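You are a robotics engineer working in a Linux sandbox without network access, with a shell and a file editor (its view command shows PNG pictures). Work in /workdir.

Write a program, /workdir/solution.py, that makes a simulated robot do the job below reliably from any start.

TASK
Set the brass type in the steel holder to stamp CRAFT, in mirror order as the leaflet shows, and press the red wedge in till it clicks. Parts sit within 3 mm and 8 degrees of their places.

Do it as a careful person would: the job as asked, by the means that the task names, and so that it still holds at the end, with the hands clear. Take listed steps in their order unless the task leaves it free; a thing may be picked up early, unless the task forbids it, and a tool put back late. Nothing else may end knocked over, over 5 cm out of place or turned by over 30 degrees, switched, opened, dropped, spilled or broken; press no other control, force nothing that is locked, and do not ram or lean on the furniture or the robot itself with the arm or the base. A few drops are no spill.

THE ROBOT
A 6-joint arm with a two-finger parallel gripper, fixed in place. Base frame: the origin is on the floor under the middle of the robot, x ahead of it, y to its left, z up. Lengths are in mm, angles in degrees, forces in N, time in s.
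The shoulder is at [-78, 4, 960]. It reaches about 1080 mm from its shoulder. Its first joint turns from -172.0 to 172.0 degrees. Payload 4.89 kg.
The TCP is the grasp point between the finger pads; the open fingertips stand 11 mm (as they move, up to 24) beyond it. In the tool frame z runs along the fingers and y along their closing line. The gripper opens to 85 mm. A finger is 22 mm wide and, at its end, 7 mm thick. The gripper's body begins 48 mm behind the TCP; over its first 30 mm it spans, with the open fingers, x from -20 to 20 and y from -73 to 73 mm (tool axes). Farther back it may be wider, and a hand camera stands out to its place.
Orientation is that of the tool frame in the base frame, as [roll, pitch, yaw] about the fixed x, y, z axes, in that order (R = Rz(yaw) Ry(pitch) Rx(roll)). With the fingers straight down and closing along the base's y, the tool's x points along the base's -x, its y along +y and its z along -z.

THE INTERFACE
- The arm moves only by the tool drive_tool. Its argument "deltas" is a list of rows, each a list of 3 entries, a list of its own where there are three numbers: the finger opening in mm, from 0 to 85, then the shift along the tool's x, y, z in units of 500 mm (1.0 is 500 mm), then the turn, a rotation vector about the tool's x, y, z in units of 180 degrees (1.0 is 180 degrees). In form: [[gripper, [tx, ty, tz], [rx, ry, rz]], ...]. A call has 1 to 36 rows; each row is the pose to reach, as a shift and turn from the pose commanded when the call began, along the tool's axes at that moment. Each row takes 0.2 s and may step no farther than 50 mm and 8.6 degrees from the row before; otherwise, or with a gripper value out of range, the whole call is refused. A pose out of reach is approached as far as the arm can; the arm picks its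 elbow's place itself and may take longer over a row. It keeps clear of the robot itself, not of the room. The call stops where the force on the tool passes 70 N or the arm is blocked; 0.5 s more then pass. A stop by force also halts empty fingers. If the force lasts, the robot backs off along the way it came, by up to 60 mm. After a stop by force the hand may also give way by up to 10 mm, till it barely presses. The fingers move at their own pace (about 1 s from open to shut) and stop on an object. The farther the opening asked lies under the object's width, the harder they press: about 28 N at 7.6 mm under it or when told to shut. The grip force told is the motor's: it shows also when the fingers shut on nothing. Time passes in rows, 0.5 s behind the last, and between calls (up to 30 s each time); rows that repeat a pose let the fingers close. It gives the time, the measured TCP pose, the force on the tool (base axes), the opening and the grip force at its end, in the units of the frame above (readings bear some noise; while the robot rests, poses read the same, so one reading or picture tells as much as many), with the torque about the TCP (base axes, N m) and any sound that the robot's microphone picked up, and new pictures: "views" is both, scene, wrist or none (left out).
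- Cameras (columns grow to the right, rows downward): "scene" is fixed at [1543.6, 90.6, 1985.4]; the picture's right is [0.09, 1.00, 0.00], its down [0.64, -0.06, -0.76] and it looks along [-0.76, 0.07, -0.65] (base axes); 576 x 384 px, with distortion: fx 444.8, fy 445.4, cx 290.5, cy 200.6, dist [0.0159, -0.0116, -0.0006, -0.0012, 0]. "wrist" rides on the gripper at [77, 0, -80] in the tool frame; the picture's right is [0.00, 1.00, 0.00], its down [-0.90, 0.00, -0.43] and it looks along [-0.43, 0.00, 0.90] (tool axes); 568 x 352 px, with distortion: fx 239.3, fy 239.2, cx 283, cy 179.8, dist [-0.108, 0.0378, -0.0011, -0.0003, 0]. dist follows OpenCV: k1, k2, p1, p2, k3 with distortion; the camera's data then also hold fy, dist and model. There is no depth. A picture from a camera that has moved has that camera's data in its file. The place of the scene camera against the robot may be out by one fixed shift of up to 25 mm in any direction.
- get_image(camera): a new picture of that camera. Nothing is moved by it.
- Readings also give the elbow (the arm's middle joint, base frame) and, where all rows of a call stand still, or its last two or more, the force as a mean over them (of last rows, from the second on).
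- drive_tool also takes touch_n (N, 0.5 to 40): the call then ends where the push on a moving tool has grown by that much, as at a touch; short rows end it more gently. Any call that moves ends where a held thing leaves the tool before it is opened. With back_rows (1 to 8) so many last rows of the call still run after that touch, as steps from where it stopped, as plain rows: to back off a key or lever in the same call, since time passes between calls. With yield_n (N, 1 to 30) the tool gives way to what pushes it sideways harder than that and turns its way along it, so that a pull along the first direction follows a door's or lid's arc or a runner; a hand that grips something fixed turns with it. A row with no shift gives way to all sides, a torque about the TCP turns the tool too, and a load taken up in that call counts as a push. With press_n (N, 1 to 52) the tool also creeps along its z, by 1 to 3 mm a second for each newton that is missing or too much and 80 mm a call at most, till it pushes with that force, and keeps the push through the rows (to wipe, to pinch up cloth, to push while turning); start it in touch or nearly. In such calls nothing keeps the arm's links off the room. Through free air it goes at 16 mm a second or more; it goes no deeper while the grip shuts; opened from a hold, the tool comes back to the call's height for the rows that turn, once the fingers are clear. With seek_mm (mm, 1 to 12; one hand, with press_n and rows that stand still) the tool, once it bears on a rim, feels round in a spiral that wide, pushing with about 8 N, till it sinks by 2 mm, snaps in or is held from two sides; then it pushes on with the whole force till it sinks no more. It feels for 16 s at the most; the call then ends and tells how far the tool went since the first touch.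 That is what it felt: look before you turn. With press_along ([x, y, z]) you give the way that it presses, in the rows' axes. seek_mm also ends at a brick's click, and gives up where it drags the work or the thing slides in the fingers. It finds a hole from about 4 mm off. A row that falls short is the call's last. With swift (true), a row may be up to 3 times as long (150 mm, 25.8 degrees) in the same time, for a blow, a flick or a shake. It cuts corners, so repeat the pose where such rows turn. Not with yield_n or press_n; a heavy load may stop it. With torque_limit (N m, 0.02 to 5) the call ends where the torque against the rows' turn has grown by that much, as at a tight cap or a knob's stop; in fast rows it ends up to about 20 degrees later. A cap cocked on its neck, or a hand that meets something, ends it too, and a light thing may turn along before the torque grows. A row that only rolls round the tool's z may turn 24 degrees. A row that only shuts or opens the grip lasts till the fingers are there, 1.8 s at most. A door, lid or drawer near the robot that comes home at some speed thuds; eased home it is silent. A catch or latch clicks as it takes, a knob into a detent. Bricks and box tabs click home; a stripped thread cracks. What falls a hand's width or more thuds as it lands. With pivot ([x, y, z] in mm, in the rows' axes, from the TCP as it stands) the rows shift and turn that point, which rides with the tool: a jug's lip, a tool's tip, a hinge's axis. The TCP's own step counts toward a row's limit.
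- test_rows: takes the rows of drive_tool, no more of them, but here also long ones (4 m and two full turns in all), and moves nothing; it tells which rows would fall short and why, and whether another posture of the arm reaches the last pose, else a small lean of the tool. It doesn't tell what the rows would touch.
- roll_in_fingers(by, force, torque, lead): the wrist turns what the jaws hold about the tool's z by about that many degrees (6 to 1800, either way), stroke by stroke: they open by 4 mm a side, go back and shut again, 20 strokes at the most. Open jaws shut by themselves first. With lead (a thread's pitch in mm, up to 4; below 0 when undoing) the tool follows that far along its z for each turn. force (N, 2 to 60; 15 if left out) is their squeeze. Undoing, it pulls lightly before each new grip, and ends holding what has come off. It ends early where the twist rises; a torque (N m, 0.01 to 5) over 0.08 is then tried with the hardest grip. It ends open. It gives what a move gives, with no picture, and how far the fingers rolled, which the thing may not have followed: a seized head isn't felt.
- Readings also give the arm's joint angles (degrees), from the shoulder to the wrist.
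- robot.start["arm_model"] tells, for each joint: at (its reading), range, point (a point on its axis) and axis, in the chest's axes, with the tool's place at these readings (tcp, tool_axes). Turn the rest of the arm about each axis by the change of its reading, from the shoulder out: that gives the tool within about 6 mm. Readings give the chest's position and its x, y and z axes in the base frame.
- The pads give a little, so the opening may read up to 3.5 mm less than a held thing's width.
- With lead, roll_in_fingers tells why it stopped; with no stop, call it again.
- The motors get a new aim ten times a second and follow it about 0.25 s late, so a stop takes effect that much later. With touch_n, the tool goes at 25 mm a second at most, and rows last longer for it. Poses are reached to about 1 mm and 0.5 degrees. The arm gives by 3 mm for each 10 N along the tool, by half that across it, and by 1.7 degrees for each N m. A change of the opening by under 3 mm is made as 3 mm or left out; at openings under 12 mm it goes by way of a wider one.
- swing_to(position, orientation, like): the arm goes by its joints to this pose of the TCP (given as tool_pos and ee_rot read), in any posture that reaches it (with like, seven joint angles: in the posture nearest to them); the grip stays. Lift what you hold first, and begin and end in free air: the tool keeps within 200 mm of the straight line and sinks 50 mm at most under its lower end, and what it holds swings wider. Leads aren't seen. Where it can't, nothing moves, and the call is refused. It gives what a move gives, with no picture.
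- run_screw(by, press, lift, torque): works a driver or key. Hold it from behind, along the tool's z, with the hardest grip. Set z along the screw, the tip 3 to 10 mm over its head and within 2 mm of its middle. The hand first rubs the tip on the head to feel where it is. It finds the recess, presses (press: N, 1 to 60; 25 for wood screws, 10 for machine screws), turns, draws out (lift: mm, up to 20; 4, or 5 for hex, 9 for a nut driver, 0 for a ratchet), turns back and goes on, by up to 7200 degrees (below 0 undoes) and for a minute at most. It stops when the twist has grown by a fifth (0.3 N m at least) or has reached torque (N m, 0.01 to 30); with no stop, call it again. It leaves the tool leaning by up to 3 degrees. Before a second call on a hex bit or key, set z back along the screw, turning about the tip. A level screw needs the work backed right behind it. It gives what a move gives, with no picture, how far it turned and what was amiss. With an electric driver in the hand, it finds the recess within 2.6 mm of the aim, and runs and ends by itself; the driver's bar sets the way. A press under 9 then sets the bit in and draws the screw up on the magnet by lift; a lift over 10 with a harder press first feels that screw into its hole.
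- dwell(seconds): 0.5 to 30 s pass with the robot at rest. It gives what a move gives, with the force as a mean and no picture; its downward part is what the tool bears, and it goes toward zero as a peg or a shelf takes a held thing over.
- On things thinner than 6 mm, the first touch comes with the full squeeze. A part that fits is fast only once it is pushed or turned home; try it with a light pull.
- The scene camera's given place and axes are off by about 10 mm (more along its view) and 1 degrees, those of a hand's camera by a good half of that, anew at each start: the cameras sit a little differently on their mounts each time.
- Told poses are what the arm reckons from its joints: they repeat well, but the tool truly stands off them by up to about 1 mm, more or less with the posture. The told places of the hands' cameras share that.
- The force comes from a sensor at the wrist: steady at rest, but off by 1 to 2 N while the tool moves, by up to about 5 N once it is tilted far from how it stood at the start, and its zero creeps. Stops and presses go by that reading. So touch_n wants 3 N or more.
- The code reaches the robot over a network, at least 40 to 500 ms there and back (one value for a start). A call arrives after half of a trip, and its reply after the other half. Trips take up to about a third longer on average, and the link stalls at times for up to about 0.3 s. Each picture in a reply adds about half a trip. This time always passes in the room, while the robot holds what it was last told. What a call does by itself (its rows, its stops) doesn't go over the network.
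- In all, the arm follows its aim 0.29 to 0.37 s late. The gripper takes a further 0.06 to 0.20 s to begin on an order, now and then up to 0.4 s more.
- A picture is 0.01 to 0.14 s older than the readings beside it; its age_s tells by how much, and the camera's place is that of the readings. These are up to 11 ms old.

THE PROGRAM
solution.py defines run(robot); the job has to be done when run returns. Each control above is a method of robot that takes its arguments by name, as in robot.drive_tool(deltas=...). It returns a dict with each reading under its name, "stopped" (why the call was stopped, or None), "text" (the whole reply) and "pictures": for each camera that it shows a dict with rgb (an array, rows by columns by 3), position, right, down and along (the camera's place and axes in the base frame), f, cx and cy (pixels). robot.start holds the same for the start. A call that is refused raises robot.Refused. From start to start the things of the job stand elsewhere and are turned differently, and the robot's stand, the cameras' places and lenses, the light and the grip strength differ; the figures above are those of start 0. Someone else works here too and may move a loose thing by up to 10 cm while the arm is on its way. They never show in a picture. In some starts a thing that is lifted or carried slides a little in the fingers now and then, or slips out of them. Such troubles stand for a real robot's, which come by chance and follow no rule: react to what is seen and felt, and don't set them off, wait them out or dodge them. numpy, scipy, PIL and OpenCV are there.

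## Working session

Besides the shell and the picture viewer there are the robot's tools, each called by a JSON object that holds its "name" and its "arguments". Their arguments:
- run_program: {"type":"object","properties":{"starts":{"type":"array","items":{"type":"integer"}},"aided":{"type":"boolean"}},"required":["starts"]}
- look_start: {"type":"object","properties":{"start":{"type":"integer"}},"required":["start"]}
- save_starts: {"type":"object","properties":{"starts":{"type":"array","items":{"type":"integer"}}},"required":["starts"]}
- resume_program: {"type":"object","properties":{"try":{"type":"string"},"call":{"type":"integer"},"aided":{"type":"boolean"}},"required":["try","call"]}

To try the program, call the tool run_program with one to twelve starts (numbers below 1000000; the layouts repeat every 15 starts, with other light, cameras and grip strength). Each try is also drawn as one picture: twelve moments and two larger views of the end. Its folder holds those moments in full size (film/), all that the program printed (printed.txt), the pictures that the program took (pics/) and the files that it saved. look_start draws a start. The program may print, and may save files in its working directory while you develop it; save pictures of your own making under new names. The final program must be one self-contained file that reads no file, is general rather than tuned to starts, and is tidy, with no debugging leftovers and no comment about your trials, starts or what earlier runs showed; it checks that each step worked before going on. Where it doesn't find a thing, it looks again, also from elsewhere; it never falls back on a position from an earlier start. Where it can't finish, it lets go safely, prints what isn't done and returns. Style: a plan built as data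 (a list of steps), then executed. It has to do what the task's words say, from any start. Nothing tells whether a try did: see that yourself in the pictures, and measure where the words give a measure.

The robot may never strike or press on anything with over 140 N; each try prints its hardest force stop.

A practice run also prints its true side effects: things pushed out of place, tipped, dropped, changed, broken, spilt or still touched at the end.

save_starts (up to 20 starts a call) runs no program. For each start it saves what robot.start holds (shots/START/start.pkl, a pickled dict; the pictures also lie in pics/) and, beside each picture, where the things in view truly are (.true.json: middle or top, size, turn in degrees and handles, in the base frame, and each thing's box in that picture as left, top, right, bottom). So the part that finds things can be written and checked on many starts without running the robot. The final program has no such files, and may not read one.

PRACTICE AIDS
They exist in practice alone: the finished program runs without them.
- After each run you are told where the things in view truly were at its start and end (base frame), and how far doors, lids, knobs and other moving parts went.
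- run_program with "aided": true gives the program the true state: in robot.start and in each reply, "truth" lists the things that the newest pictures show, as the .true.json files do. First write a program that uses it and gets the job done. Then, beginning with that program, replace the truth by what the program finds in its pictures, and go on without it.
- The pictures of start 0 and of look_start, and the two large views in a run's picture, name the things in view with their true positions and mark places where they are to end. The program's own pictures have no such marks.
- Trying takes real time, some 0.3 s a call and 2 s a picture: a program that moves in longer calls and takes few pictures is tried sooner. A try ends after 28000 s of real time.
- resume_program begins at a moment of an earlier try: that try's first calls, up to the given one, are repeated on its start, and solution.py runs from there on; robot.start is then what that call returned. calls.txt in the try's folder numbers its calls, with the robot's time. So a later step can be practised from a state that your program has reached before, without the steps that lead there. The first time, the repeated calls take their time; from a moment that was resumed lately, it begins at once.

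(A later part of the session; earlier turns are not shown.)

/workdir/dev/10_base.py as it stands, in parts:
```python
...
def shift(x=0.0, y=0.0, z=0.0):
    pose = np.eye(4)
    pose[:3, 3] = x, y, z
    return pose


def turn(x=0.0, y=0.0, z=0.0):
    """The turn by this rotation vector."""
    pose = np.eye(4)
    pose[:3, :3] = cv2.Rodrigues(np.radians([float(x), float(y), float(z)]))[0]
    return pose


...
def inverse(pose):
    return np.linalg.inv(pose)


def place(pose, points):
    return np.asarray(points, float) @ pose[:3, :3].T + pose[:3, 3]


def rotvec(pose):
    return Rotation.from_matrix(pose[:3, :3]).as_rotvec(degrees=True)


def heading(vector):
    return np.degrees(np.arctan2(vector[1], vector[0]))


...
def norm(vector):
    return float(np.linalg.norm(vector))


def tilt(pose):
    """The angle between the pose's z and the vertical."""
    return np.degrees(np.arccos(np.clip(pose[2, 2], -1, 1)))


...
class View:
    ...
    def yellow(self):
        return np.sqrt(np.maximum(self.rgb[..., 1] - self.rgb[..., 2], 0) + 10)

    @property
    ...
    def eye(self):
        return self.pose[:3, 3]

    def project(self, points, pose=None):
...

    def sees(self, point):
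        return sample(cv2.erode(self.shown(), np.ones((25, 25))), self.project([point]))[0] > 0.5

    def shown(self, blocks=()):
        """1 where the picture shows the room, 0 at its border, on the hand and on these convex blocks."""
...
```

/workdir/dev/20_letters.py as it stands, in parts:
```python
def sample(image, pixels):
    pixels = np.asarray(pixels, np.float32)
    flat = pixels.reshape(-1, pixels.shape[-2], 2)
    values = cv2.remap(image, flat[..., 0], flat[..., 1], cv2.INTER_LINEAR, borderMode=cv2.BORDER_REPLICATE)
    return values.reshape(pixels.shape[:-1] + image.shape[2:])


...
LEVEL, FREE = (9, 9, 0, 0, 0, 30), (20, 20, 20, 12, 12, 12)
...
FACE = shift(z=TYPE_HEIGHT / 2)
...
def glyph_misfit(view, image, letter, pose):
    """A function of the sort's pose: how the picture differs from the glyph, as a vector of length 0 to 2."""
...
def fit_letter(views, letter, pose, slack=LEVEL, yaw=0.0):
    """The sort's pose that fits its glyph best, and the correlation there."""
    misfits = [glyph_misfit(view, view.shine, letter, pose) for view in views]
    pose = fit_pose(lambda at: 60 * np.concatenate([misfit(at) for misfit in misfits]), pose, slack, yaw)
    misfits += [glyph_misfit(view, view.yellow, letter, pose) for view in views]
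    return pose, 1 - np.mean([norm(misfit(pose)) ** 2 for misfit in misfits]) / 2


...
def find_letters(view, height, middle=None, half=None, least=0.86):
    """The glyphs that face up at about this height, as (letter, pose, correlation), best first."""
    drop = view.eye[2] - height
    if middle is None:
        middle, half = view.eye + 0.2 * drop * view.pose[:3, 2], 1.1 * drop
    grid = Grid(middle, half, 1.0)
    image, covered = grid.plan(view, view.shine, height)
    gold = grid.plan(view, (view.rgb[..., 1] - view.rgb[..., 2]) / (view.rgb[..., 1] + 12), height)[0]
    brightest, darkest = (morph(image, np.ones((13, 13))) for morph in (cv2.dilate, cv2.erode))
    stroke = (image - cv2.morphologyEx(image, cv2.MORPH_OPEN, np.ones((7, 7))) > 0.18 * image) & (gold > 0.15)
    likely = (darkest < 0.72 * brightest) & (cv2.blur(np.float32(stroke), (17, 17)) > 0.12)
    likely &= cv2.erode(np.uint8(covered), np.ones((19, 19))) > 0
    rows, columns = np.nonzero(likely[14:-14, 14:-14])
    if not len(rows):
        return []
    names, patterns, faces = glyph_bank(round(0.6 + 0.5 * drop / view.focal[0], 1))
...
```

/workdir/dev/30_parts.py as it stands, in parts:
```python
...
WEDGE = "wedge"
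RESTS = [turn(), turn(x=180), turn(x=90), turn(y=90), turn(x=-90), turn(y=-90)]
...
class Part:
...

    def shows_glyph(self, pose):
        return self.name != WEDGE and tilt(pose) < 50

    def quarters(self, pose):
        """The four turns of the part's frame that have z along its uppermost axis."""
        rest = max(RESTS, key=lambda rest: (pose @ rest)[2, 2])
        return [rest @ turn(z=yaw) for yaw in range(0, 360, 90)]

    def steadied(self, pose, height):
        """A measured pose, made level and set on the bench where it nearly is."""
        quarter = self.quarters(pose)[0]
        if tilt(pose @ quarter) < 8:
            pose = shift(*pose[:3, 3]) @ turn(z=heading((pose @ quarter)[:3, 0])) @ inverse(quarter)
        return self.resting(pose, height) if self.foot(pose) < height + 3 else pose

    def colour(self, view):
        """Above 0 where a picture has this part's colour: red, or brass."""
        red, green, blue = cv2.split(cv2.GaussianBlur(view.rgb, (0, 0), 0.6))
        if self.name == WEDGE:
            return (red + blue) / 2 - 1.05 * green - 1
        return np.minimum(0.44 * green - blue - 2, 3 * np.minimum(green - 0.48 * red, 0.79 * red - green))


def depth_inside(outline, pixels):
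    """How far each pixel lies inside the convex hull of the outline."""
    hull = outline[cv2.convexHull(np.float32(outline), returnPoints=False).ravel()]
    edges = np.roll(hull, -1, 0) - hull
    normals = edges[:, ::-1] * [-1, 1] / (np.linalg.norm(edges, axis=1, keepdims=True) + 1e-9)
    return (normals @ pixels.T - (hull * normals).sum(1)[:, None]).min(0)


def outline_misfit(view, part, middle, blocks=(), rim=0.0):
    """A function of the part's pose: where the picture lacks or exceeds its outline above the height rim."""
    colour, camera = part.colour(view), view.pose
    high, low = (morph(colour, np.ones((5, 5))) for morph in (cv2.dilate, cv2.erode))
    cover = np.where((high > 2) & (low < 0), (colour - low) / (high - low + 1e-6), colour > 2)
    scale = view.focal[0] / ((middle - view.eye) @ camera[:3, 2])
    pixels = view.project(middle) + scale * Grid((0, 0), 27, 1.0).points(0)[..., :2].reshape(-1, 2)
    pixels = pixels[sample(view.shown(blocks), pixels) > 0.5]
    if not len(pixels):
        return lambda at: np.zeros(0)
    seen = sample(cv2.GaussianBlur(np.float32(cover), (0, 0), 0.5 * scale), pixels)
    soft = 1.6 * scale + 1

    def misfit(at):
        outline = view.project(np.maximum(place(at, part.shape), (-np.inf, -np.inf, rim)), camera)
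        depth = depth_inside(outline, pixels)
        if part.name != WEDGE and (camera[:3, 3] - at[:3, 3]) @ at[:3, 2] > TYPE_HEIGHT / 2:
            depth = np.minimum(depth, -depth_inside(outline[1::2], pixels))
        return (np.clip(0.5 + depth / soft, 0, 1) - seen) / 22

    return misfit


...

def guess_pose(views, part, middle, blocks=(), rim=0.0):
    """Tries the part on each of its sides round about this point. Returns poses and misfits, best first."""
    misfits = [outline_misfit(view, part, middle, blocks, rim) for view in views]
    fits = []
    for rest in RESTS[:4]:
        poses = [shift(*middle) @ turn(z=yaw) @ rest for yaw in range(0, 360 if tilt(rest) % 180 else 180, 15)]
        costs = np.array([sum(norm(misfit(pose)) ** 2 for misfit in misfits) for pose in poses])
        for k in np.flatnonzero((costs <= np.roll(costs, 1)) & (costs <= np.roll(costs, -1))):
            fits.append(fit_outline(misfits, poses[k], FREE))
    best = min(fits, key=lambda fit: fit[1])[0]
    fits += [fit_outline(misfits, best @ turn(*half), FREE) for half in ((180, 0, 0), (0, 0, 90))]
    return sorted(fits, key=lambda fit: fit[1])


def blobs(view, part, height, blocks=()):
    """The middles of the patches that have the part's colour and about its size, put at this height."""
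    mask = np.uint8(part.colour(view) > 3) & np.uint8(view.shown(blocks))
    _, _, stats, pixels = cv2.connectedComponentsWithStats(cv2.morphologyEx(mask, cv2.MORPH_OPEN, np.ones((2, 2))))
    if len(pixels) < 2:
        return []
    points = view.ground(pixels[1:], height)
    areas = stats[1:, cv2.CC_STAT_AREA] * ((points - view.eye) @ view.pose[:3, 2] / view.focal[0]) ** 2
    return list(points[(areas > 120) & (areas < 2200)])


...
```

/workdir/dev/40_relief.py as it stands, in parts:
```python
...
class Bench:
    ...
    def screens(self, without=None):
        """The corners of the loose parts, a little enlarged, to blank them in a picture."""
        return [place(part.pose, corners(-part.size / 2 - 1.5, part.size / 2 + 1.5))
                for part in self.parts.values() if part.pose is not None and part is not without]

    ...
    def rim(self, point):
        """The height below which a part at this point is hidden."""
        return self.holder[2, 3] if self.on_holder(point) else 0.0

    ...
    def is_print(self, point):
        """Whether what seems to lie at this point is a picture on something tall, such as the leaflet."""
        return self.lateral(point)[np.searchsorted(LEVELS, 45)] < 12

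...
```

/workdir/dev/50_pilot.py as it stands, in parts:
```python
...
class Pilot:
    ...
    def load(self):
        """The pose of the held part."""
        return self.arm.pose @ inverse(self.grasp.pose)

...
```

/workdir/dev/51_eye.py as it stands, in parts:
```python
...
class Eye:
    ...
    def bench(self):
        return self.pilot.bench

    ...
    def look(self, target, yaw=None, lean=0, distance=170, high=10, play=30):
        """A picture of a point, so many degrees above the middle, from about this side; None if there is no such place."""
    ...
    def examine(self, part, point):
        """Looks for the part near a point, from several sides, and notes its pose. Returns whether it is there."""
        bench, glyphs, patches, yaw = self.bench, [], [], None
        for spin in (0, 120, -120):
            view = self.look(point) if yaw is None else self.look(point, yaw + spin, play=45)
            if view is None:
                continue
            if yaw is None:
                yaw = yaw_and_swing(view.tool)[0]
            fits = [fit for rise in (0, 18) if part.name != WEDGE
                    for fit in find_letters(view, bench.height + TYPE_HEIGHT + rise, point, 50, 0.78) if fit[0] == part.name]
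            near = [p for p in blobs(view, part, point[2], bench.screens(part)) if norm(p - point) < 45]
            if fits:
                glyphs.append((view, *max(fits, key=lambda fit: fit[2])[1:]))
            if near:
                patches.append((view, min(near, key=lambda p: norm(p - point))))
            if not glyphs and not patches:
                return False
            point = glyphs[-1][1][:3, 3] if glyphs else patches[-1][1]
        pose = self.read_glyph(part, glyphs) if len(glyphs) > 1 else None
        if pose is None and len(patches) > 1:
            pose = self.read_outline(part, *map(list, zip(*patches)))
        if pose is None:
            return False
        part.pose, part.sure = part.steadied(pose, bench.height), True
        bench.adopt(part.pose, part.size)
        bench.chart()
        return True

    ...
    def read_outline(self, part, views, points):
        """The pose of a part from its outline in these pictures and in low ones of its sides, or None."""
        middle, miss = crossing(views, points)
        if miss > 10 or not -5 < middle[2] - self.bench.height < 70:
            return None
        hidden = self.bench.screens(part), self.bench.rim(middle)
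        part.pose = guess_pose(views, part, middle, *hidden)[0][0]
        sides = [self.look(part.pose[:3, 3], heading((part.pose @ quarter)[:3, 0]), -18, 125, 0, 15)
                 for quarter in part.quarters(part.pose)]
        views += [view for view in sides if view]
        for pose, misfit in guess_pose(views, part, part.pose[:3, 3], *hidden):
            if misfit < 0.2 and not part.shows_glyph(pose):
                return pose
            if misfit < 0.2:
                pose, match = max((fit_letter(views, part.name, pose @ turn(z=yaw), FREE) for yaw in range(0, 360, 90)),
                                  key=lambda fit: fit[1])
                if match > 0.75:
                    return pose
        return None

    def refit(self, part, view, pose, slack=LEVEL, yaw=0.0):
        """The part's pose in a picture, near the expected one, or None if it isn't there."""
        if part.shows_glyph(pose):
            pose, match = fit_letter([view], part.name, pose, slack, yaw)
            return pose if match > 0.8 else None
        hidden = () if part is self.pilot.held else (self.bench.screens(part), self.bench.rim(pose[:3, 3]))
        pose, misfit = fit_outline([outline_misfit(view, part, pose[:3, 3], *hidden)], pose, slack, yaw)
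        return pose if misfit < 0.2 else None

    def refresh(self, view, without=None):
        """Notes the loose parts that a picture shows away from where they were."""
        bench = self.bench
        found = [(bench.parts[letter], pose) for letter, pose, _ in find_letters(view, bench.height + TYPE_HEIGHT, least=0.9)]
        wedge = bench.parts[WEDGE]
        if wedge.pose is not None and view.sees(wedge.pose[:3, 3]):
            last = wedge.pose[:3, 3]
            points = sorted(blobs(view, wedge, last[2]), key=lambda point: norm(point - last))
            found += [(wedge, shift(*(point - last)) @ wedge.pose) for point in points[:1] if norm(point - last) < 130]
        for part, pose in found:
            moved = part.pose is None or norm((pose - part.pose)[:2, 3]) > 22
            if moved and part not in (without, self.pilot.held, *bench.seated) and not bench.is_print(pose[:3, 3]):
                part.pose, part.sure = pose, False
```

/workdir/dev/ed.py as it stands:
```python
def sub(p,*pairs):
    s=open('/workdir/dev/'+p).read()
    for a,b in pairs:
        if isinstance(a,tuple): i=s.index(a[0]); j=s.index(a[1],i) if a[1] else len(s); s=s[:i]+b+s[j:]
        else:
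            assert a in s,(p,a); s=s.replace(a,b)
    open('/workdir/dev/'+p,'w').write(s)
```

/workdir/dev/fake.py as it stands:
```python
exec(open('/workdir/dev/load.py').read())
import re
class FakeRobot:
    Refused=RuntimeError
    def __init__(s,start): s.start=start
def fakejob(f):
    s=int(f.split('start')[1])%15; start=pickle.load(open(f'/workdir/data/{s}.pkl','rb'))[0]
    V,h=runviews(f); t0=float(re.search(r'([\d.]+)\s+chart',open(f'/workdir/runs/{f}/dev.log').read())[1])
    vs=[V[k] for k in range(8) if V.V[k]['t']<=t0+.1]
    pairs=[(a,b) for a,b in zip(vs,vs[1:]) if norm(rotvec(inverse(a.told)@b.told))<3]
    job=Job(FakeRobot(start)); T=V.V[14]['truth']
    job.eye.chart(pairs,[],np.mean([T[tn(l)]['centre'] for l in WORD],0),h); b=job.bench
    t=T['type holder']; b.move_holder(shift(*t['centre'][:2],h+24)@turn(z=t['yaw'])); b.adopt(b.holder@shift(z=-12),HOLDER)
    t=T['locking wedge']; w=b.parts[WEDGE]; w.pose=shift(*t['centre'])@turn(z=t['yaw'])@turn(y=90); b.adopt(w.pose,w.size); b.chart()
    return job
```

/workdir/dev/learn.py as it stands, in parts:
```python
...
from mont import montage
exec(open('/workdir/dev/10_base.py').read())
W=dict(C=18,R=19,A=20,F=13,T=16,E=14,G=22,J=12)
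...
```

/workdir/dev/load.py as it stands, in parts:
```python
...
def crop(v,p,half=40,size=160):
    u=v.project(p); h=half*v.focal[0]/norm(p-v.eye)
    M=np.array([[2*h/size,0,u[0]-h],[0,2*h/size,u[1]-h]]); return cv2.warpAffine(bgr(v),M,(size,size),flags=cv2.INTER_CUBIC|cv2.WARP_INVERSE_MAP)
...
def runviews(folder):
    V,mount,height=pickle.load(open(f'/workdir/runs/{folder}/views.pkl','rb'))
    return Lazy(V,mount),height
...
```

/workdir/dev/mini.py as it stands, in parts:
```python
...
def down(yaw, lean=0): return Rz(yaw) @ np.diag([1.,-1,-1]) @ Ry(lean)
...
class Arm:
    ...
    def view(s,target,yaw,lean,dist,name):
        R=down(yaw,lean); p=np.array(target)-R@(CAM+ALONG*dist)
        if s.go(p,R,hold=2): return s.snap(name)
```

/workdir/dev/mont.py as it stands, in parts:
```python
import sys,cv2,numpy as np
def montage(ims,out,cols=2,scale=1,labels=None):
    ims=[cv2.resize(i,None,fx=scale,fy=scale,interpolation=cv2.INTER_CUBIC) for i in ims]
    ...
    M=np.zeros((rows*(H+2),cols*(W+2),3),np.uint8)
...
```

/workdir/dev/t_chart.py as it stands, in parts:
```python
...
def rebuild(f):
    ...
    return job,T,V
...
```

View /tmp/a.png

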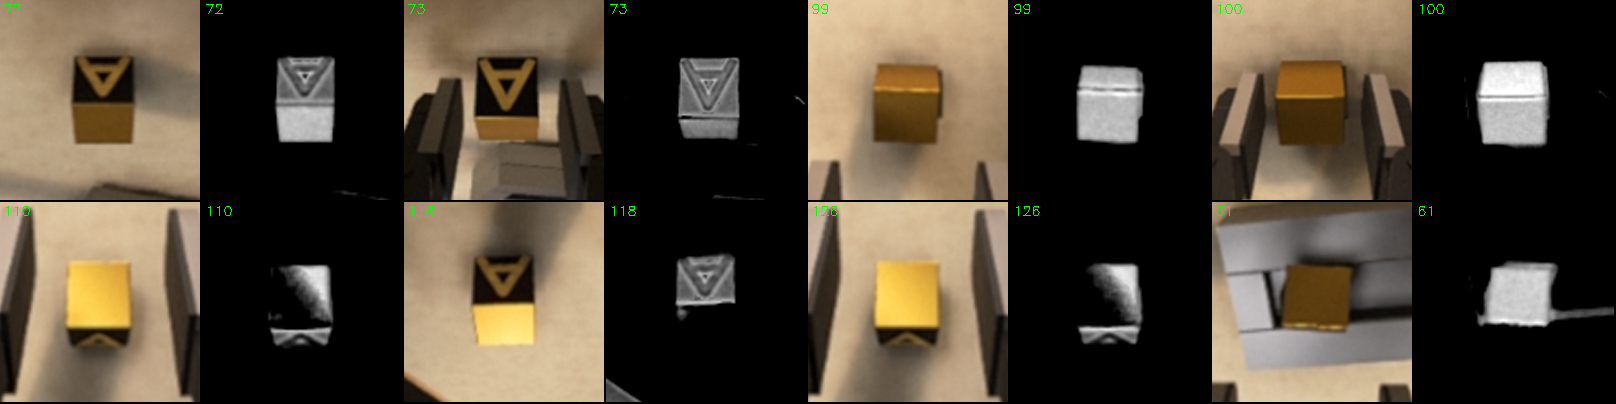

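```bash
cd /workdir; cat > dev/t_glare.py <<'E'
exec(open('/workdir/dev/load.py').read())
import collections,os
def run(tag):
    tot=collections.Counter(); bad=[]
    for f in sorted(glob.glob('/workdir/runs/01[78]_start*')):
        f=os.path.basename(f); V,h=runviews(f)
        if f in('017_start20',): continue
        ks=[0,1,4,5,6]+list(range(24,min(len(V),75),6))+([50,54,58] if f=='018_start20' else [])
        for k in ks:
            v=V[k]; T={n[7].upper():np.array(t['centre']) for n,t in V.V[max(k,14)]['truth'].items() if n.startswith('letter')}
            for l,p,m in find_letters(v,h+23):
                u=v.project((p@FACE)[:3,3]); d={n:norm(v.project(c+[0,0,11.5])-u)*norm(c-v.eye)/v.focal[0] for n,c in T.items()}
                n=min(d,key=d.get)
                kind='ghost' if d[n]>10 else 'ok' if n==l else 'wrong'
                tot[kind]+=1; tot[kind+'90']+=m>0.9
                if kind=='wrong': bad.append((f[-2:],k,n,l,round(m,2)))
    print(tag,dict(tot),bad,flush=True)
run(sys.argv[1])
E
(time python dev/t_glare.py old) > /tmp/old.txt 2>&1 &
sleep 5
python - <<'E'
exec(open('dev/ed.py').read())
sub('10_base.py',("""        return np.sqrt(np.maximum(self.rgb[..., 1] - self.rgb[..., 2], 0) + 10)
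""","""        \"\"\"Polished brass is yellow, or white where it glares.\"\"\"
        return np.sqrt(np.maximum(self.rgb[..., 1] - np.minimum(self.rgb[..., 2], 180), 0) + 10)
"""))
sub('20_letters.py',("(view.rgb[..., 1] - view.rgb[..., 2]) / (view.rgb[..., 1] + 12)","(view.yellow ** 2 - 10) / (view.rgb[..., 1] + 12)"))
E
time python dev/t_glare.py new; wait; cat /tmp/old.txt
```

```text
new {'ok': 589, 'ok90': np.int64(568), 'ghost': 769, 'ghost90': np.int64(457), 'wrong': 2, 'wrong90': np.int64(0)} [('22', 48, 'R', 'J', np.float64(0.9)), ('34', 72, 'C', 'J', np.float64(0.86))]
old {'ok': 570, 'ok90': np.int64(550), 'ghost': 771, 'ghost90': np.int64(457), 'wrong': 2, 'wrong90': np.int64(0)} [('22', 48, 'R', 'J', np.float64(0.9)), ('34', 72, 'C', 'J', np.float64(0.86))]

real	2m5.809s
user	2m1.404s
sys	0m2.093s
real	2m4.166s
user	4m5.153s
sys	0m3.565s
```

```bash
cd /workdir; cat > /tmp/x.py <<'E'
exec(open('/workdir/dev/load.py').read())
V,h=runviews('018_start20')
for k in (50,54,58,62,82):
    v=V[k]; p=shift(782,-357.6,752.5)@turn(z=-22.2)
    q,m=fit_letter([v],'R',p)
    print(k,m,[1-norm(glyph_misfit(v,im,'R',q)(q))**2/2 for im in (v.shine,v.yellow)],q[:3,3],[(l,round(m,2)) for l,_,m in find_letters(v,h+23,p[:3,3],40,0.6)])
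montage([crop(V[k],p[:3,3],30,200) for k in (50,54,58,62,82)],'/tmp/a.png',5,1,[50,54,58,62,82])
E
python /tmp/x.py
```

```text
50 0.9810210916592907 [0.9831653694165712, 0.9787810115155491] [ 782.56 -357.54  752.5 ] [('F', np.float64(0.9))]
54 0.9663813566084483 [0.9850918551087204, 0.947650355442617] [ 781.62 -357.48  752.5 ] [('R', np.float64(0.97))]
58 0.9587139134834846 [0.9864633713899974, 0.9309323752469392] [ 781.69 -357.72  752.5 ] [('R', np.float64(0.96))]
62 0.9565429027859333 [0.9873307000662055, 0.9257381301753682] [ 781.69 -357.47  752.5 ] [('R', np.float64(0.96))]
82 0.9691618590109954 [0.9807783709395704, 0.9575671547179194] [ 781.94 -357.67  752.5 ] [('R', np.float64(0.97))]
```

View /tmp/a.png

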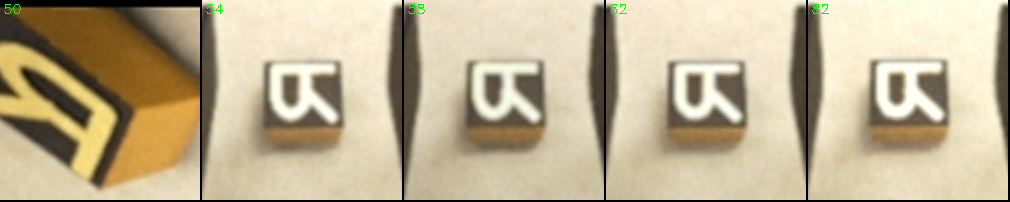

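```bash
cd /workdir; python - <<'E'
exec(open('dev/ed.py').read())
sub('30_parts.py',
("""        return np.minimum(0.44 * green - blue - 2, 3 * np.minimum(green - 0.48 * red, 0.79 * red - green))
""","""        hue = np.minimum(green - 0.48 * red, (0.72 + red / 1000) * red - green)
        return np.minimum((0.42 + green / 3000) * green - blue - 2, 3 * hue)
"""),
(("    seen = sample(cv2.GaussianBlur(np.float32(cover)","    return misfit\n"),
"""    vague = np.zeros_like(cover)
    if part.name != WEDGE:      # a sort's dark face, and glare on its sides, may be in the outline or out of it
        dark = np.float32(view.rgb[..., 2] < 0.4 * np.median(sample(view.rgb, pixels)[:, 2]))
        vague = np.maximum(cv2.morphologyEx(dark, cv2.MORPH_CLOSE, np.ones((int(2.5 * scale) * 2 + 3,) * 2)),
                           view.rgb[..., 1] > 238)
    least, most = (sample(cv2.GaussianBlur(np.float32(image), (0, 0), 0.5 * scale), pixels)
                   for image in (cover, np.maximum(cover, vague)))
    soft = 1.6 * scale + 1

    def misfit(at):
        outline = view.project(np.maximum(place(at, part.shape), (-np.inf, -np.inf, rim)), camera)
        inside = np.clip(0.5 + depth_inside(outline, pixels) / soft, 0, 1)
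        return (inside - np.clip(inside, least, most)) / 22

"""))
E
cat dev/ed.py; grep -n "def outline_misfit" -A32 dev/30_parts.py
```

```text
def sub(p,*pairs):
    s=open('/workdir/dev/'+p).read()
    for a,b in pairs:
        if isinstance(a,tuple): i=s.index(a[0]); j=s.index(a[1],i) if a[1] else len(s); s=s[:i]+b+s[j:]
        else:
            assert a in s,(p,a); s=s.replace(a,b)
    open('/workdir/dev/'+p,'w').write(s)
70:def outline_misfit(view, part, middle, blocks=(), rim=0.0):
71-    """A function of the part's pose: where the picture lacks or exceeds its outline above the height rim."""
72-    colour, camera = part.colour(view), view.pose
73-    high, low = (morph(colour, np.ones((5, 5))) for morph in (cv2.dilate, cv2.erode))
74-    cover = np.where((high > 2) & (low < 0), (colour - low) / (high - low + 1e-6), colour > 2)
75-    scale = view.focal[0] / ((middle - view.eye) @ camera[:3, 2])
76-    pixels = view.project(middle) + scale * Grid((0, 0), 27, 1.0).points(0)[..., :2].reshape(-1, 2)
77-    pixels = pixels[sample(view.shown(blocks), pixels) > 0.5]
78-    if not len(pixels):
79-        return lambda at: np.zeros(0)
80-    vague = np.zeros_like(cover)
81-    if part.name != WEDGE:      # a sort's dark face, and glare on its sides, may be in the outline or out of it
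82-        dark = np.float32(view.rgb[..., 2] < 0.4 * np.median(sample(view.rgb, pixels)[:, 2]))
83-        vague = np.maximum(cv2.morphologyEx(dark, cv2.MORPH_CLOSE, np.ones((int(2.5 * scale) * 2 + 3,) * 2)),
84-                           view.rgb[..., 1] > 238)
85-    least, most = (sample(cv2.GaussianBlur(np.float32(image), (0, 0), 0.5 * scale), pixels)
86-                   for image in (cover, np.maximum(cover, vague)))
87-    soft = 1.6 * scale + 1
88-
89-    def misfit(at):
90-        outline = view.project(np.maximum(place(at, part.shape), (-np.inf, -np.inf, rim)), camera)
91-        inside = np.clip(0.5 + depth_inside(outline, pixels) / soft, 0, 1)
92-        return (inside - np.clip(inside, least, most)) / 22
93-
94-    return misfit
95-
96-
97-def fit_outline(misfits, pose, slack, yaw=0.0):
98-    """The pose that fits the part's outlines best, and the mean misfit there."""
99-    pose = fit_pose(lambda at: 80 * np.concatenate([misfit(at) for misfit in misfits]), pose, slack, yaw)
100-    return pose, np.mean([norm(misfit(pose)) ** 2 for misfit in misfits])
101-
102-
```

```bash
cd /workdir; python - <<'E'
exec(open('dev/ed.py').read())
sub('30_parts.py',
(("def guess_pose(","def blobs("),
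'''def guess_pose(misfits, middle):
    """Tries a part on each of its sides round about this point. Returns the pose that fits its outlines best."""
    fits = []
    for rest in RESTS[:4]:
        poses = [shift(*middle) @ turn(z=yaw) @ rest for yaw in range(0, 360 if tilt(rest) % 180 else 180, 15)]
        costs = np.array([sum(norm(misfit(pose)) ** 2 for misfit in misfits) for pose in poses])
        for k in np.flatnonzero((costs <= np.roll(costs, 1)) & (costs < np.roll(costs, -1))):
            fits.append(fit_outline(misfits, poses[k], FREE))
    best = min(fits, key=lambda fit: fit[1], default=[shift(*middle)])[0]
    fits = [fit_outline(misfits, best @ turn(*other), FREE) for other in ((0, 0, 0), (180, 0, 0), (0, 0, 90))]
    return min(fits, key=lambda fit: fit[1])[0]


def turn_to_glyph(views, letter, box):
    """Turns a sort within its outline till its glyph is where a picture has it; where none has, face down."""
    fits = [(max((box @ turn(x=roll) for roll in range(0, 360, 90)), key=tilt), 0.75)]
    for rest, yaw in itertools.product(RESTS, range(0, 360, 90)):
        pose = box @ rest @ turn(z=yaw)
        slants = [(view.eye - pose[:3, 3]) @ pose[:3, 2] / norm(view.eye - pose[:3, 3]) for view in views]
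        if max(slants) > 0.45:
            fits.append((pose, fit_letter([views[np.argmax(slants)]], letter, pose, (3, 3, 3, 3, 3, 5))[1]))
    return max(fits, key=lambda fit: fit[1])[0]


'''))
sub('51_eye.py',
(("        hidden = self.bench.screens(part), self.bench.rim(middle)\n        part.pose = guess","    def refit("),
'''        part.pose = guess_pose([self.outline(part, view, middle) for view in views], middle)
        middle = part.pose[:3, 3]
        sides = [self.look(middle, heading((part.pose @ quarter)[:3, 0]), -18, 125, 0, 15)
                 for quarter in part.quarters(part.pose)]
        views += [view for view in sides if view]
        misfits = [self.outline(part, view, middle) for view in views]
        pose = guess_pose(misfits, middle)
        pose, misfit = fit_outline(misfits, pose if part.name == WEDGE else turn_to_glyph(views, part.name, pose), FREE)
        return pose if misfit < 0.2 else None

    def outline(self, part, view, middle):
        hidden = () if part is self.pilot.held else (self.bench.screens(part), self.bench.rim(middle))
        return outline_misfit(view, part, middle, *hidden)

'''),
("""        hidden = () if part is self.pilot.held else (self.bench.screens(part), self.bench.rim(pose[:3, 3]))
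        pose, misfit = fit_outline([outline_misfit(view, part, pose[:3, 3], *hidden)], pose, slack, yaw)
""","""        pose, misfit = fit_outline([self.outline(part, view, pose[:3, 3])], pose, slack, yaw)
"""),
("""            if not glyphs and not patches:
                return False
            point = glyphs[-1][1][:3, 3] if glyphs else patches[-1][1]
""","""            if glyphs or patches:
                point = glyphs[-1][1][:3, 3] if glyphs else patches[-1][1]
            elif spin:
                return False
"""),
("""            if moved and part not in (without, self.pilot.held, *bench.seated) and not bench.is_print(pose[:3, 3]):
                part.pose, part.sure = pose, False
""","""            if moved and part not in (without, self.pilot.held, *bench.seated) and not bench.is_print(pose[:3, 3]):
                if sample(view.shown(bench.screens(part)), view.project([(pose @ FACE)[:3, 3]]))[0] > 0.5:
                    part.pose, part.sure = pose, False
"""))
E
cat > dev/t_exam.py <<'E'
__name__='x'; exec(open('/workdir/dev/t_chart.py').read())
f=sys.argv[1]; only=sys.argv[2]; limit=int(sys.argv[3]); job,T,V=rebuild(f); b=job.bench; eye=job.eye
L=open(f'/workdir/runs/{f}/dev.log').read().split('\n'); looks=[]; n=0
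for line in L:
    m=re.search(r' look .*-> v(\d+)',line)
    if m: looks.append((int(m[1]),'-18 125' in line))
    m=re.search(r'examine (\w+) .*?-> (\w+)',line)
    if re.search(r'leads|locate|set_letter',line): looks=[]
    if m:
        ks,looks=looks,[]
        if m[1] not in only.split(',') or not any(l for _,l in ks) or ks[-1][0]>=len(V) or V.V[ks[-1][0]] is None: continue
        tr=V.V[ks[-1][0]]['truth']; part=b.parts[m[1]]; t=tr[tn(m[1])]
        for nm,p in b.parts.items():
            q=tr.get(tn(nm)); p.pose=None if q is None else shift(*q['centre'])@turn(z=q['yaw'])@turn(y=q['tilt'] if nm==WEDGE else 0)
        q=tr['type holder']; b.holder=shift(*q['centre'][:2],b.height+24)@turn(z=q['yaw'])
        hi=[V[k] for k,l in ks if not l][-3:]; lo=[V[k] for k,l in ks if l]; c=np.array(t['centre'])
        patches=[(v,min(bl,key=lambda p:norm(p-c))) for v in hi if (bl:=[p for p in blobs(v,part,c[2],b.screens(part)) if norm(p-c)<45])]
        it=iter(lo+[None]*4); eye.look=lambda *a: next(it); t0=time.time()
        _fo=fit_outline; _fl=fit_letter; Q=[]; M=[]
        def fit_outline(*a): r=_fo(*a); Q.append(r[1]); return r
        def fit_letter(*a): r=_fl(*a); M.append(r[1]); return r
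        pose=eye.read_outline(part,*map(list,zip(*patches))) if len(patches)>1 else None
        fit_outline=_fo; fit_letter=_fl
        print(ks[0][0],m[1],m[2],len(patches),'q %.3f'%Q[-1] if Q else '',np.array(sorted(M)[::-1][:3]),None if pose is None else (pose[:3,3]-c,'yaw %.0f tilt %.0f'%(heading(pose[:3,0]),tilt(pose)),pose[:3,2]),'true',t['yaw'],t['tilt'],'%.0fs'%(time.time()-t0),end=' ')
        if pose is not None:
            pose=part.steadied(pose,b.height); out=[]
            for k in range(ks[-1][0]+1,ks[-1][0]+4):
                if re.search(r'refit %s v%d  '%(m[1],k),'\n'.join(L)):
                    r=fit_outline([eye.outline(part,V[k],pose[:3,3])],pose,LEVEL); out.append('%.2f/%.1f'%(r[1],norm((r[0]-pose)[:3,3])))
            print(out,end='')
        print(flush=True); n+=1
        if n>=limit: break
E
python dev/t_exam.py 018_start31 R 10 > /tmp/o1.txt 2>&1 & python dev/t_exam.py 018_start33 A,wedge 12; python dev/t_exam.py 017_start10 C,A,wedge 8; wait; cat /tmp/o1.txt
```

```text
17 wedge True 3 q 0.016 [] (array([-0.51,  0.45, -0.46]), 'yaw -8 tilt 91', array([-0.58, -0.81, -0.01])) true 54.0 90 4s ['0.01/0.1', '0.01/0.2']
27 wedge True 3 q 0.014 [] (array([-0.29,  0.84, -0.53]), 'yaw 120 tilt 0', array([-0.  ,  0.01,  1.  ])) true 120.0 0 5s ['0.01/0.1', '0.01/0.1']
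54 A True 3 q 0.106 [0.91 0.71 0.67] (array([-2.07,  0.93, -3.21]), 'yaw 27 tilt 93', array([ 0.48, -0.87, -0.05])) true 29.0 90 6s ['0.02/0.3', '0.01/0.7', '0.01/1.0']
65 A True 3 q 0.042 [0.96 0.67 0.63] (array([-1.38,  0.5 , -0.72]), 'yaw -32 tilt 89', array([-0.53, -0.85,  0.02])) true -32.0 90 5s ['0.01/0.4', '0.22/0.1']
74 A True 3 q 0.039 [0.96 0.66 0.64] (array([-1.3 ,  0.48, -0.88]), 'yaw -32 tilt 88', array([-0.52, -0.85,  0.03])) true -32.0 90 6s ['0.01/0.3', '0.25/1.4']
83 A True 3 q 0.041 [0.95 0.65 0.61] (array([-1.4 ,  0.53, -0.8 ]), 'yaw -33 tilt 88', array([-0.54, -0.84,  0.03])) true -32.0 90 6s ['0.02/0.4', '0.30/0.4']
92 A True 3 q 0.038 [0.96 0.65 0.64] (array([-1.2 ,  0.32, -0.84]), 'yaw -31 tilt 88', array([-0.52, -0.85,  0.03])) true -32.0 90 7s ['0.01/0.4', '0.01/0.4', '0.01/0.2']
103 A True 3 q 0.036 [0.96 0.66 0.62] (array([-1.  ,  0.69, -0.85]), 'yaw -120 tilt 89', array([-0.86,  0.5 ,  0.02])) true -120.0 90 5s ['0.03/0.4']
111 A True 3 q 0.050 [0.96 0.66 0.64] (array([-1.19,  1.08, -0.77]), 'yaw -120 tilt 86', array([-0.86,  0.5 ,  0.07])) true -120.0 90 6s ['0.28/3.6']
119 A True 3 q 0.042 [0.96 0.64 0.6 ] (array([-0.88,  0.95, -0.91]), 'yaw -119 tilt 88', array([-0.87,  0.49,  0.03])) true -120.0 90 5s ['0.02/0.2']
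130 A True 3 q 0.037 [0.96 0.64 0.62] (array([-0.94,  0.81, -0.78]), 'yaw -120 tilt 89', array([-0.86,  0.51,  0.02])) true -120.0 90 6s ['0.13/0.5']
138 A True 3 q 0.043 [0.96 0.65 0.62] (array([-0.99,  0.87, -1.05]), 'yaw -120 tilt 88', array([-0.87,  0.5 ,  0.03])) true -120.0 90 3s ['0.03/0.2']
17 wedge True 3 q 0.022 [] (array([-0.04,  0.38,  0.15]), 'yaw 0 tilt 91', array([-0.85, -0.53, -0.01])) true 32.0 90 2s ['0.01/0.3', '0.01/0.2']
27 wedge True 3 q 0.019 [] (array([-0.85, -0.39, -0.01]), 'yaw -1 tilt 0', array([0.  , 0.01, 1.  ])) true 0.0 0 3s ['0.02/0.3', '0.01/0.5']
46 C True 3 q 0.029 [0.96 0.72 0.57] (array([-1.12, -0.02, -0.27]), 'yaw 112 tilt 92', array([ 0.93,  0.37, -0.03])) true 111.0 90 3s ['0.01/0.4', '0.01/0.3']
57 C True 3 q 0.031 [0.95 0.71 0.54] (array([-1.12,  0.53, -0.13]), 'yaw 128 tilt 91', array([ 0.79,  0.61, -0.01])) true 128.0 90 3s ['0.03/0.3', '0.01/0.4']
85 A True 3 q 0.038 [0.94 0.78 0.77] (array([-0.99,  0.1 , -0.04]), 'yaw -28 tilt 88', array([-0.25,  0.97,  0.03])) true 178.0 90 2s ['0.01/0.6', '0.03/0.4']
113 A True 3 q 0.034 [0.97 0.71 0.69] (array([-0.86, -0.12, -0.33]), 'yaw -13 tilt 91', array([ 0.23,  0.97, -0.01])) true -13.0 90 3s ['0.01/0.4', '0.02/7.2']
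138 wedge True 3 q 0.020 [] (array([-0.09,  0.63,  0.13]), 'yaw 150 tilt 0', array([0.  , 0.01, 1.  ])) true -30.0 0 2s ['0.02/0.5', '0.01/0.4']
50 R True 3 q 0.088 [0.97 0.42 0.4 ] (array([-1.1 ,  0.89, -2.22]), 'yaw -84 tilt 90', array([-1.  , -0.09,  0.  ])) true -85.0 90 8s ['0.00/0.5', '0.01/0.3', '0.01/0.4']
61 R False 3 q 0.034 [0.95 0.41 0.36] (array([-1.25,  0.55,  0.22]), 'yaw 12 tilt 89', array([ 0.  , -1.  ,  0.01])) true -89.0 90 5s []
78 R True 3 q 0.030 [0.97 0.38 0.37] (array([-1.09,  0.37,  0.06]), 'yaw 3 tilt 90', array([ 0.01, -1.  ,  0.  ])) true -89.0 90 7s ['0.01/0.3', '0.29/1.0']
87 R True 3 q 0.035 [0.96 0.38 0.36] (array([-1.11,  0.37,  0.09]), 'yaw 0 tilt 90', array([ 0.02, -1.  , -0.  ])) true -89.0 90 6s ['0.01/0.3', '0.29/1.2']
96 R False 3 q 0.089 [0.9  0.45 0.45] (array([-1.59,  0.52,  0.59]), 'yaw -0 tilt 90', array([-0.01, -1.  ,  0.  ])) true -89.0 90 6s []
113 R True 3 q 0.046 [0.96 0.4  0.37] (array([-1.15,  0.4 ,  0.12]), 'yaw 1 tilt 90', array([ 0., -1.,  0.])) true -89.0 90 6s ['0.04/1.0']
121 R True 3 q 0.032 [0.96 0.42 0.41] (array([-1.01,  0.41, -0.01]), 'yaw 21 tilt 90', array([ 0.01, -1.  ,  0.01])) true -89.0 90 6s ['0.00/0.2', '0.02/0.1']
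131 R False 3 q 0.038 [0.94 0.43 0.34] (array([-1.31,  0.71,  0.25]), 'yaw -13 tilt 89', array([-0.51, -0.86,  0.01])) true -120.0 90 5s []
148 R True 3 q 0.050 [0.95 0.38 0.35] (array([-1.39,  0.35,  0.35]), 'yaw 27 tilt 87', array([-0.49, -0.87,  0.05])) true -120.0 90 6s ['0.01/0.4', '0.25/1.1']
157 R False 3 q 0.035 [0.94 0.34 0.34] (array([-1.36,  0.64,  0.43]), 'yaw -15 tilt 89', array([-0.52, -0.86,  0.01])) true -120.0 90 6s []
```

```bash
cd /workdir; python - <<'E'
exec(open('dev/ed.py').read())
sub('30_parts.py',
("""    def shows_glyph(self, pose):
        return self.name != WEDGE and tilt(pose) < 50
""","""    def shows_glyph(self, pose, view):
        return self.name != WEDGE and (tilt(pose) < 50 or view.faces(pose) > 0.6)
"""),
("""        slants = [(view.eye - pose[:3, 3]) @ pose[:3, 2] / norm(view.eye - pose[:3, 3]) for view in views]
        if max(slants) > 0.45:
            fits.append((pose, fit_letter([views[np.argmax(slants)]], letter, pose, (3, 3, 3, 3, 3, 5))[1]))
""","""        view = max(views, key=lambda view: view.faces(pose))
        if view.faces(pose) > 0.45:
            fits.append((pose, fit_letter([view], letter, pose, (3, 3, 3, 3, 3, 5))[1]))
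"""))
sub('10_base.py',("""    def sees(self, point):""","""    def faces(self, pose):
        \"\"\"The cosine of the angle between a pose's z and the way to the camera.\"\"\"
        ray = self.eye - pose[:3, 3]
        return ray @ pose[:3, 2] / norm(ray)

    def sees(self, point):"""))
sub('51_eye.py',("if part.shows_glyph(pose):","if part.shows_glyph(pose, view):"))
s=open('dev/t_exam.py').read()
s=s.replace("r=fit_outline([eye.outline(part,V[k],pose[:3,3])],pose,LEVEL); out.append('%.2f/%.1f'%(r[1],norm((r[0]-pose)[:3,3])))",
"r=fit_letter([V[k]],part.name,pose) if part.shows_glyph(pose,V[k]) else fit_outline([eye.outline(part,V[k],pose[:3,3])],pose,LEVEL); out.append('f%.2f %.2f/%.1f/%.0f'%(V[k].faces(pose),r[1],norm((r[0]-pose)[:3,3]),norm(rotvec(inverse(pose)@r[0]))))")
open('dev/t_exam.py','w').write(s)
E
(python dev/t_exam.py 018_start31 R 14 | sed 's/(array.*true/true/') > /tmp/o1.txt 2>&1 & python dev/t_exam.py 018_start33 A 16 | sed 's/(array.*true/true/'; wait; cat /tmp/o1.txt; grep "refit A v12[0-3]" runs/017_start10/dev.log | cut -c1-200
```

```text
54 A True 3 q 0.106 [0.91 0.71 0.67] true 29.0 90 9s ['f-0.08 0.02/0.3/4', 'f-0.09 0.01/0.7/4', 'f-0.12 0.01/1.0/1']
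65 A True 3 q 0.042 [0.96 0.67 0.63] true -32.0 90 5s ['f0.75 0.96/0.3/0', 'f0.91 0.98/0.4/0']
74 A True 3 q 0.039 [0.96 0.66 0.64] true -32.0 90 7s ['f0.75 0.97/0.3/1', 'f0.92 0.98/1.2/1']
83 A True 3 q 0.041 [0.95 0.65 0.61] true -32.0 90 5s ['f0.75 0.96/0.4/0', 'f0.92 0.98/0.6/1']
92 A True 3 q 0.038 [0.96 0.65 0.64] true -32.0 90 5s ['f0.00 0.01/0.4/2', 'f0.03 0.01/0.4/1', 'f0.02 0.01/0.2/1']
103 A True 3 q 0.036 [0.96 0.66 0.62] true -120.0 90 5s ['f0.30 0.03/0.4/1']
111 A True 3 q 0.050 [0.96 0.66 0.64] true -120.0 90 6s ['f0.75 0.96/0.3/0']
119 A True 3 q 0.042 [0.96 0.64 0.6 ] true -120.0 90 5s ['f0.30 0.02/0.2/1']
130 A True 3 q 0.037 [0.96 0.64 0.62] true -120.0 90 8s ['f0.76 0.96/0.2/0']
138 A True 3 q 0.043 [0.96 0.65 0.62] true -120.0 90 5s ['f0.29 0.03/0.2/1']
146 A True 3 q 0.042 [0.96 0.61 0.61] true -120.0 90 6s ['f0.76 0.96/0.1/0']
154 A True 3 q 0.042 [0.96 0.63 0.61] true -120.0 90 6s ['f0.02 0.02/0.2/3', 'f0.05 0.01/0.1/2', 'f0.04 0.01/0.5/2']
165 A True 3 q 0.048 [0.96 0.66 0.63] true -90.0 90 5s ['f0.29 0.68/4.5/1']
173 A True 3 q 0.053 [0.96 0.64 0.62] true -90.0 90 6s ['f0.75 0.96/0.3/0', 'f0.92 0.98/0.2/0']
182 A True 3 q 0.034 [0.96 0.66 0.64] true -90.0 90 2s ['f0.29 0.08/0.5/0']
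190 A True 3 q 0.050 [0.96 0.64 0.64] true -90.0 90 3s ['f0.76 0.96/0.3/0', 'f0.92 0.98/0.3/0']
50 R True 3 q 0.088 [0.97 0.42 0.4 ] true -85.0 90 8s ['f-0.01 0.00/0.5/0', 'f-0.04 0.01/0.3/2', 'f-0.03 0.01/0.4/2']
61 R False 3 q 0.034 [0.95 0.41 0.36] true -89.0 90 5s []
78 R True 3 q 0.030 [0.97 0.38 0.37] true -89.0 90 7s ['f0.70 0.96/0.2/0', 'f0.90 0.99/0.7/0']
87 R True 3 q 0.035 [0.96 0.38 0.36] true -89.0 90 5s ['f0.70 0.96/0.4/1', 'f0.90 0.99/0.7/1']
96 R False 3 q 0.089 [0.9  0.45 0.45] true -89.0 90 5s []
113 R True 3 q 0.046 [0.96 0.4  0.37] true -89.0 90 5s ['f-0.02 0.04/1.0/3']
121 R True 3 q 0.032 [0.96 0.42 0.41] true -89.0 90 7s ['f0.41 0.00/0.2/0', 'f0.59 0.02/0.1/1']
131 R False 3 q 0.038 [0.94 0.43 0.34] true -120.0 90 6s []
148 R True 3 q 0.050 [0.95 0.38 0.35] true -120.0 90 6s ['f0.71 0.97/0.4/1', 'f0.91 0.99/0.7/1']
157 R False 3 q 0.035 [0.94 0.34 0.34] true -120.0 90 6s []
174 R True 3 q 0.051 [0.95 0.39 0.38] true -120.0 90 6s ['f0.71 0.96/0.5/0', 'f0.92 0.99/0.9/1']
183 R True 3 q 0.032 [0.94 0.35 0.33] true -120.0 90 6s ['f0.01 0.04/0.3/0', 'f0.01 0.01/0.9/0', 'f0.01 0.01/1.0/0']
197 R False 3 q 0.031 [0.93 0.43 0.35] true -180.0 90 5s []
214 R False 3 q 0.027 [0.93 0.4  0.36] true -180.0 90 6s []
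 813.8       refit A v120  q 0.058 (array([-0.9,  0. ,  0.1]), array([-0. , -0.2, -0. ])) [[386.8 672.1 751.5] yaw 168.0 tilt 90.0] TRUE [387.0, 672.0, 751.0] yaw -13.0 tilt 90
 817.7       refit A v121  q 0.152 (array([-0. ,  0. , -0.3]), array([ 0. , -0.5, -0. ])) [[386.7 671.8 751.5] yaw 167.5 tilt 90.0] TRUE [387.0, 672.0, 751.0] yaw -13.0 tilt 90
```

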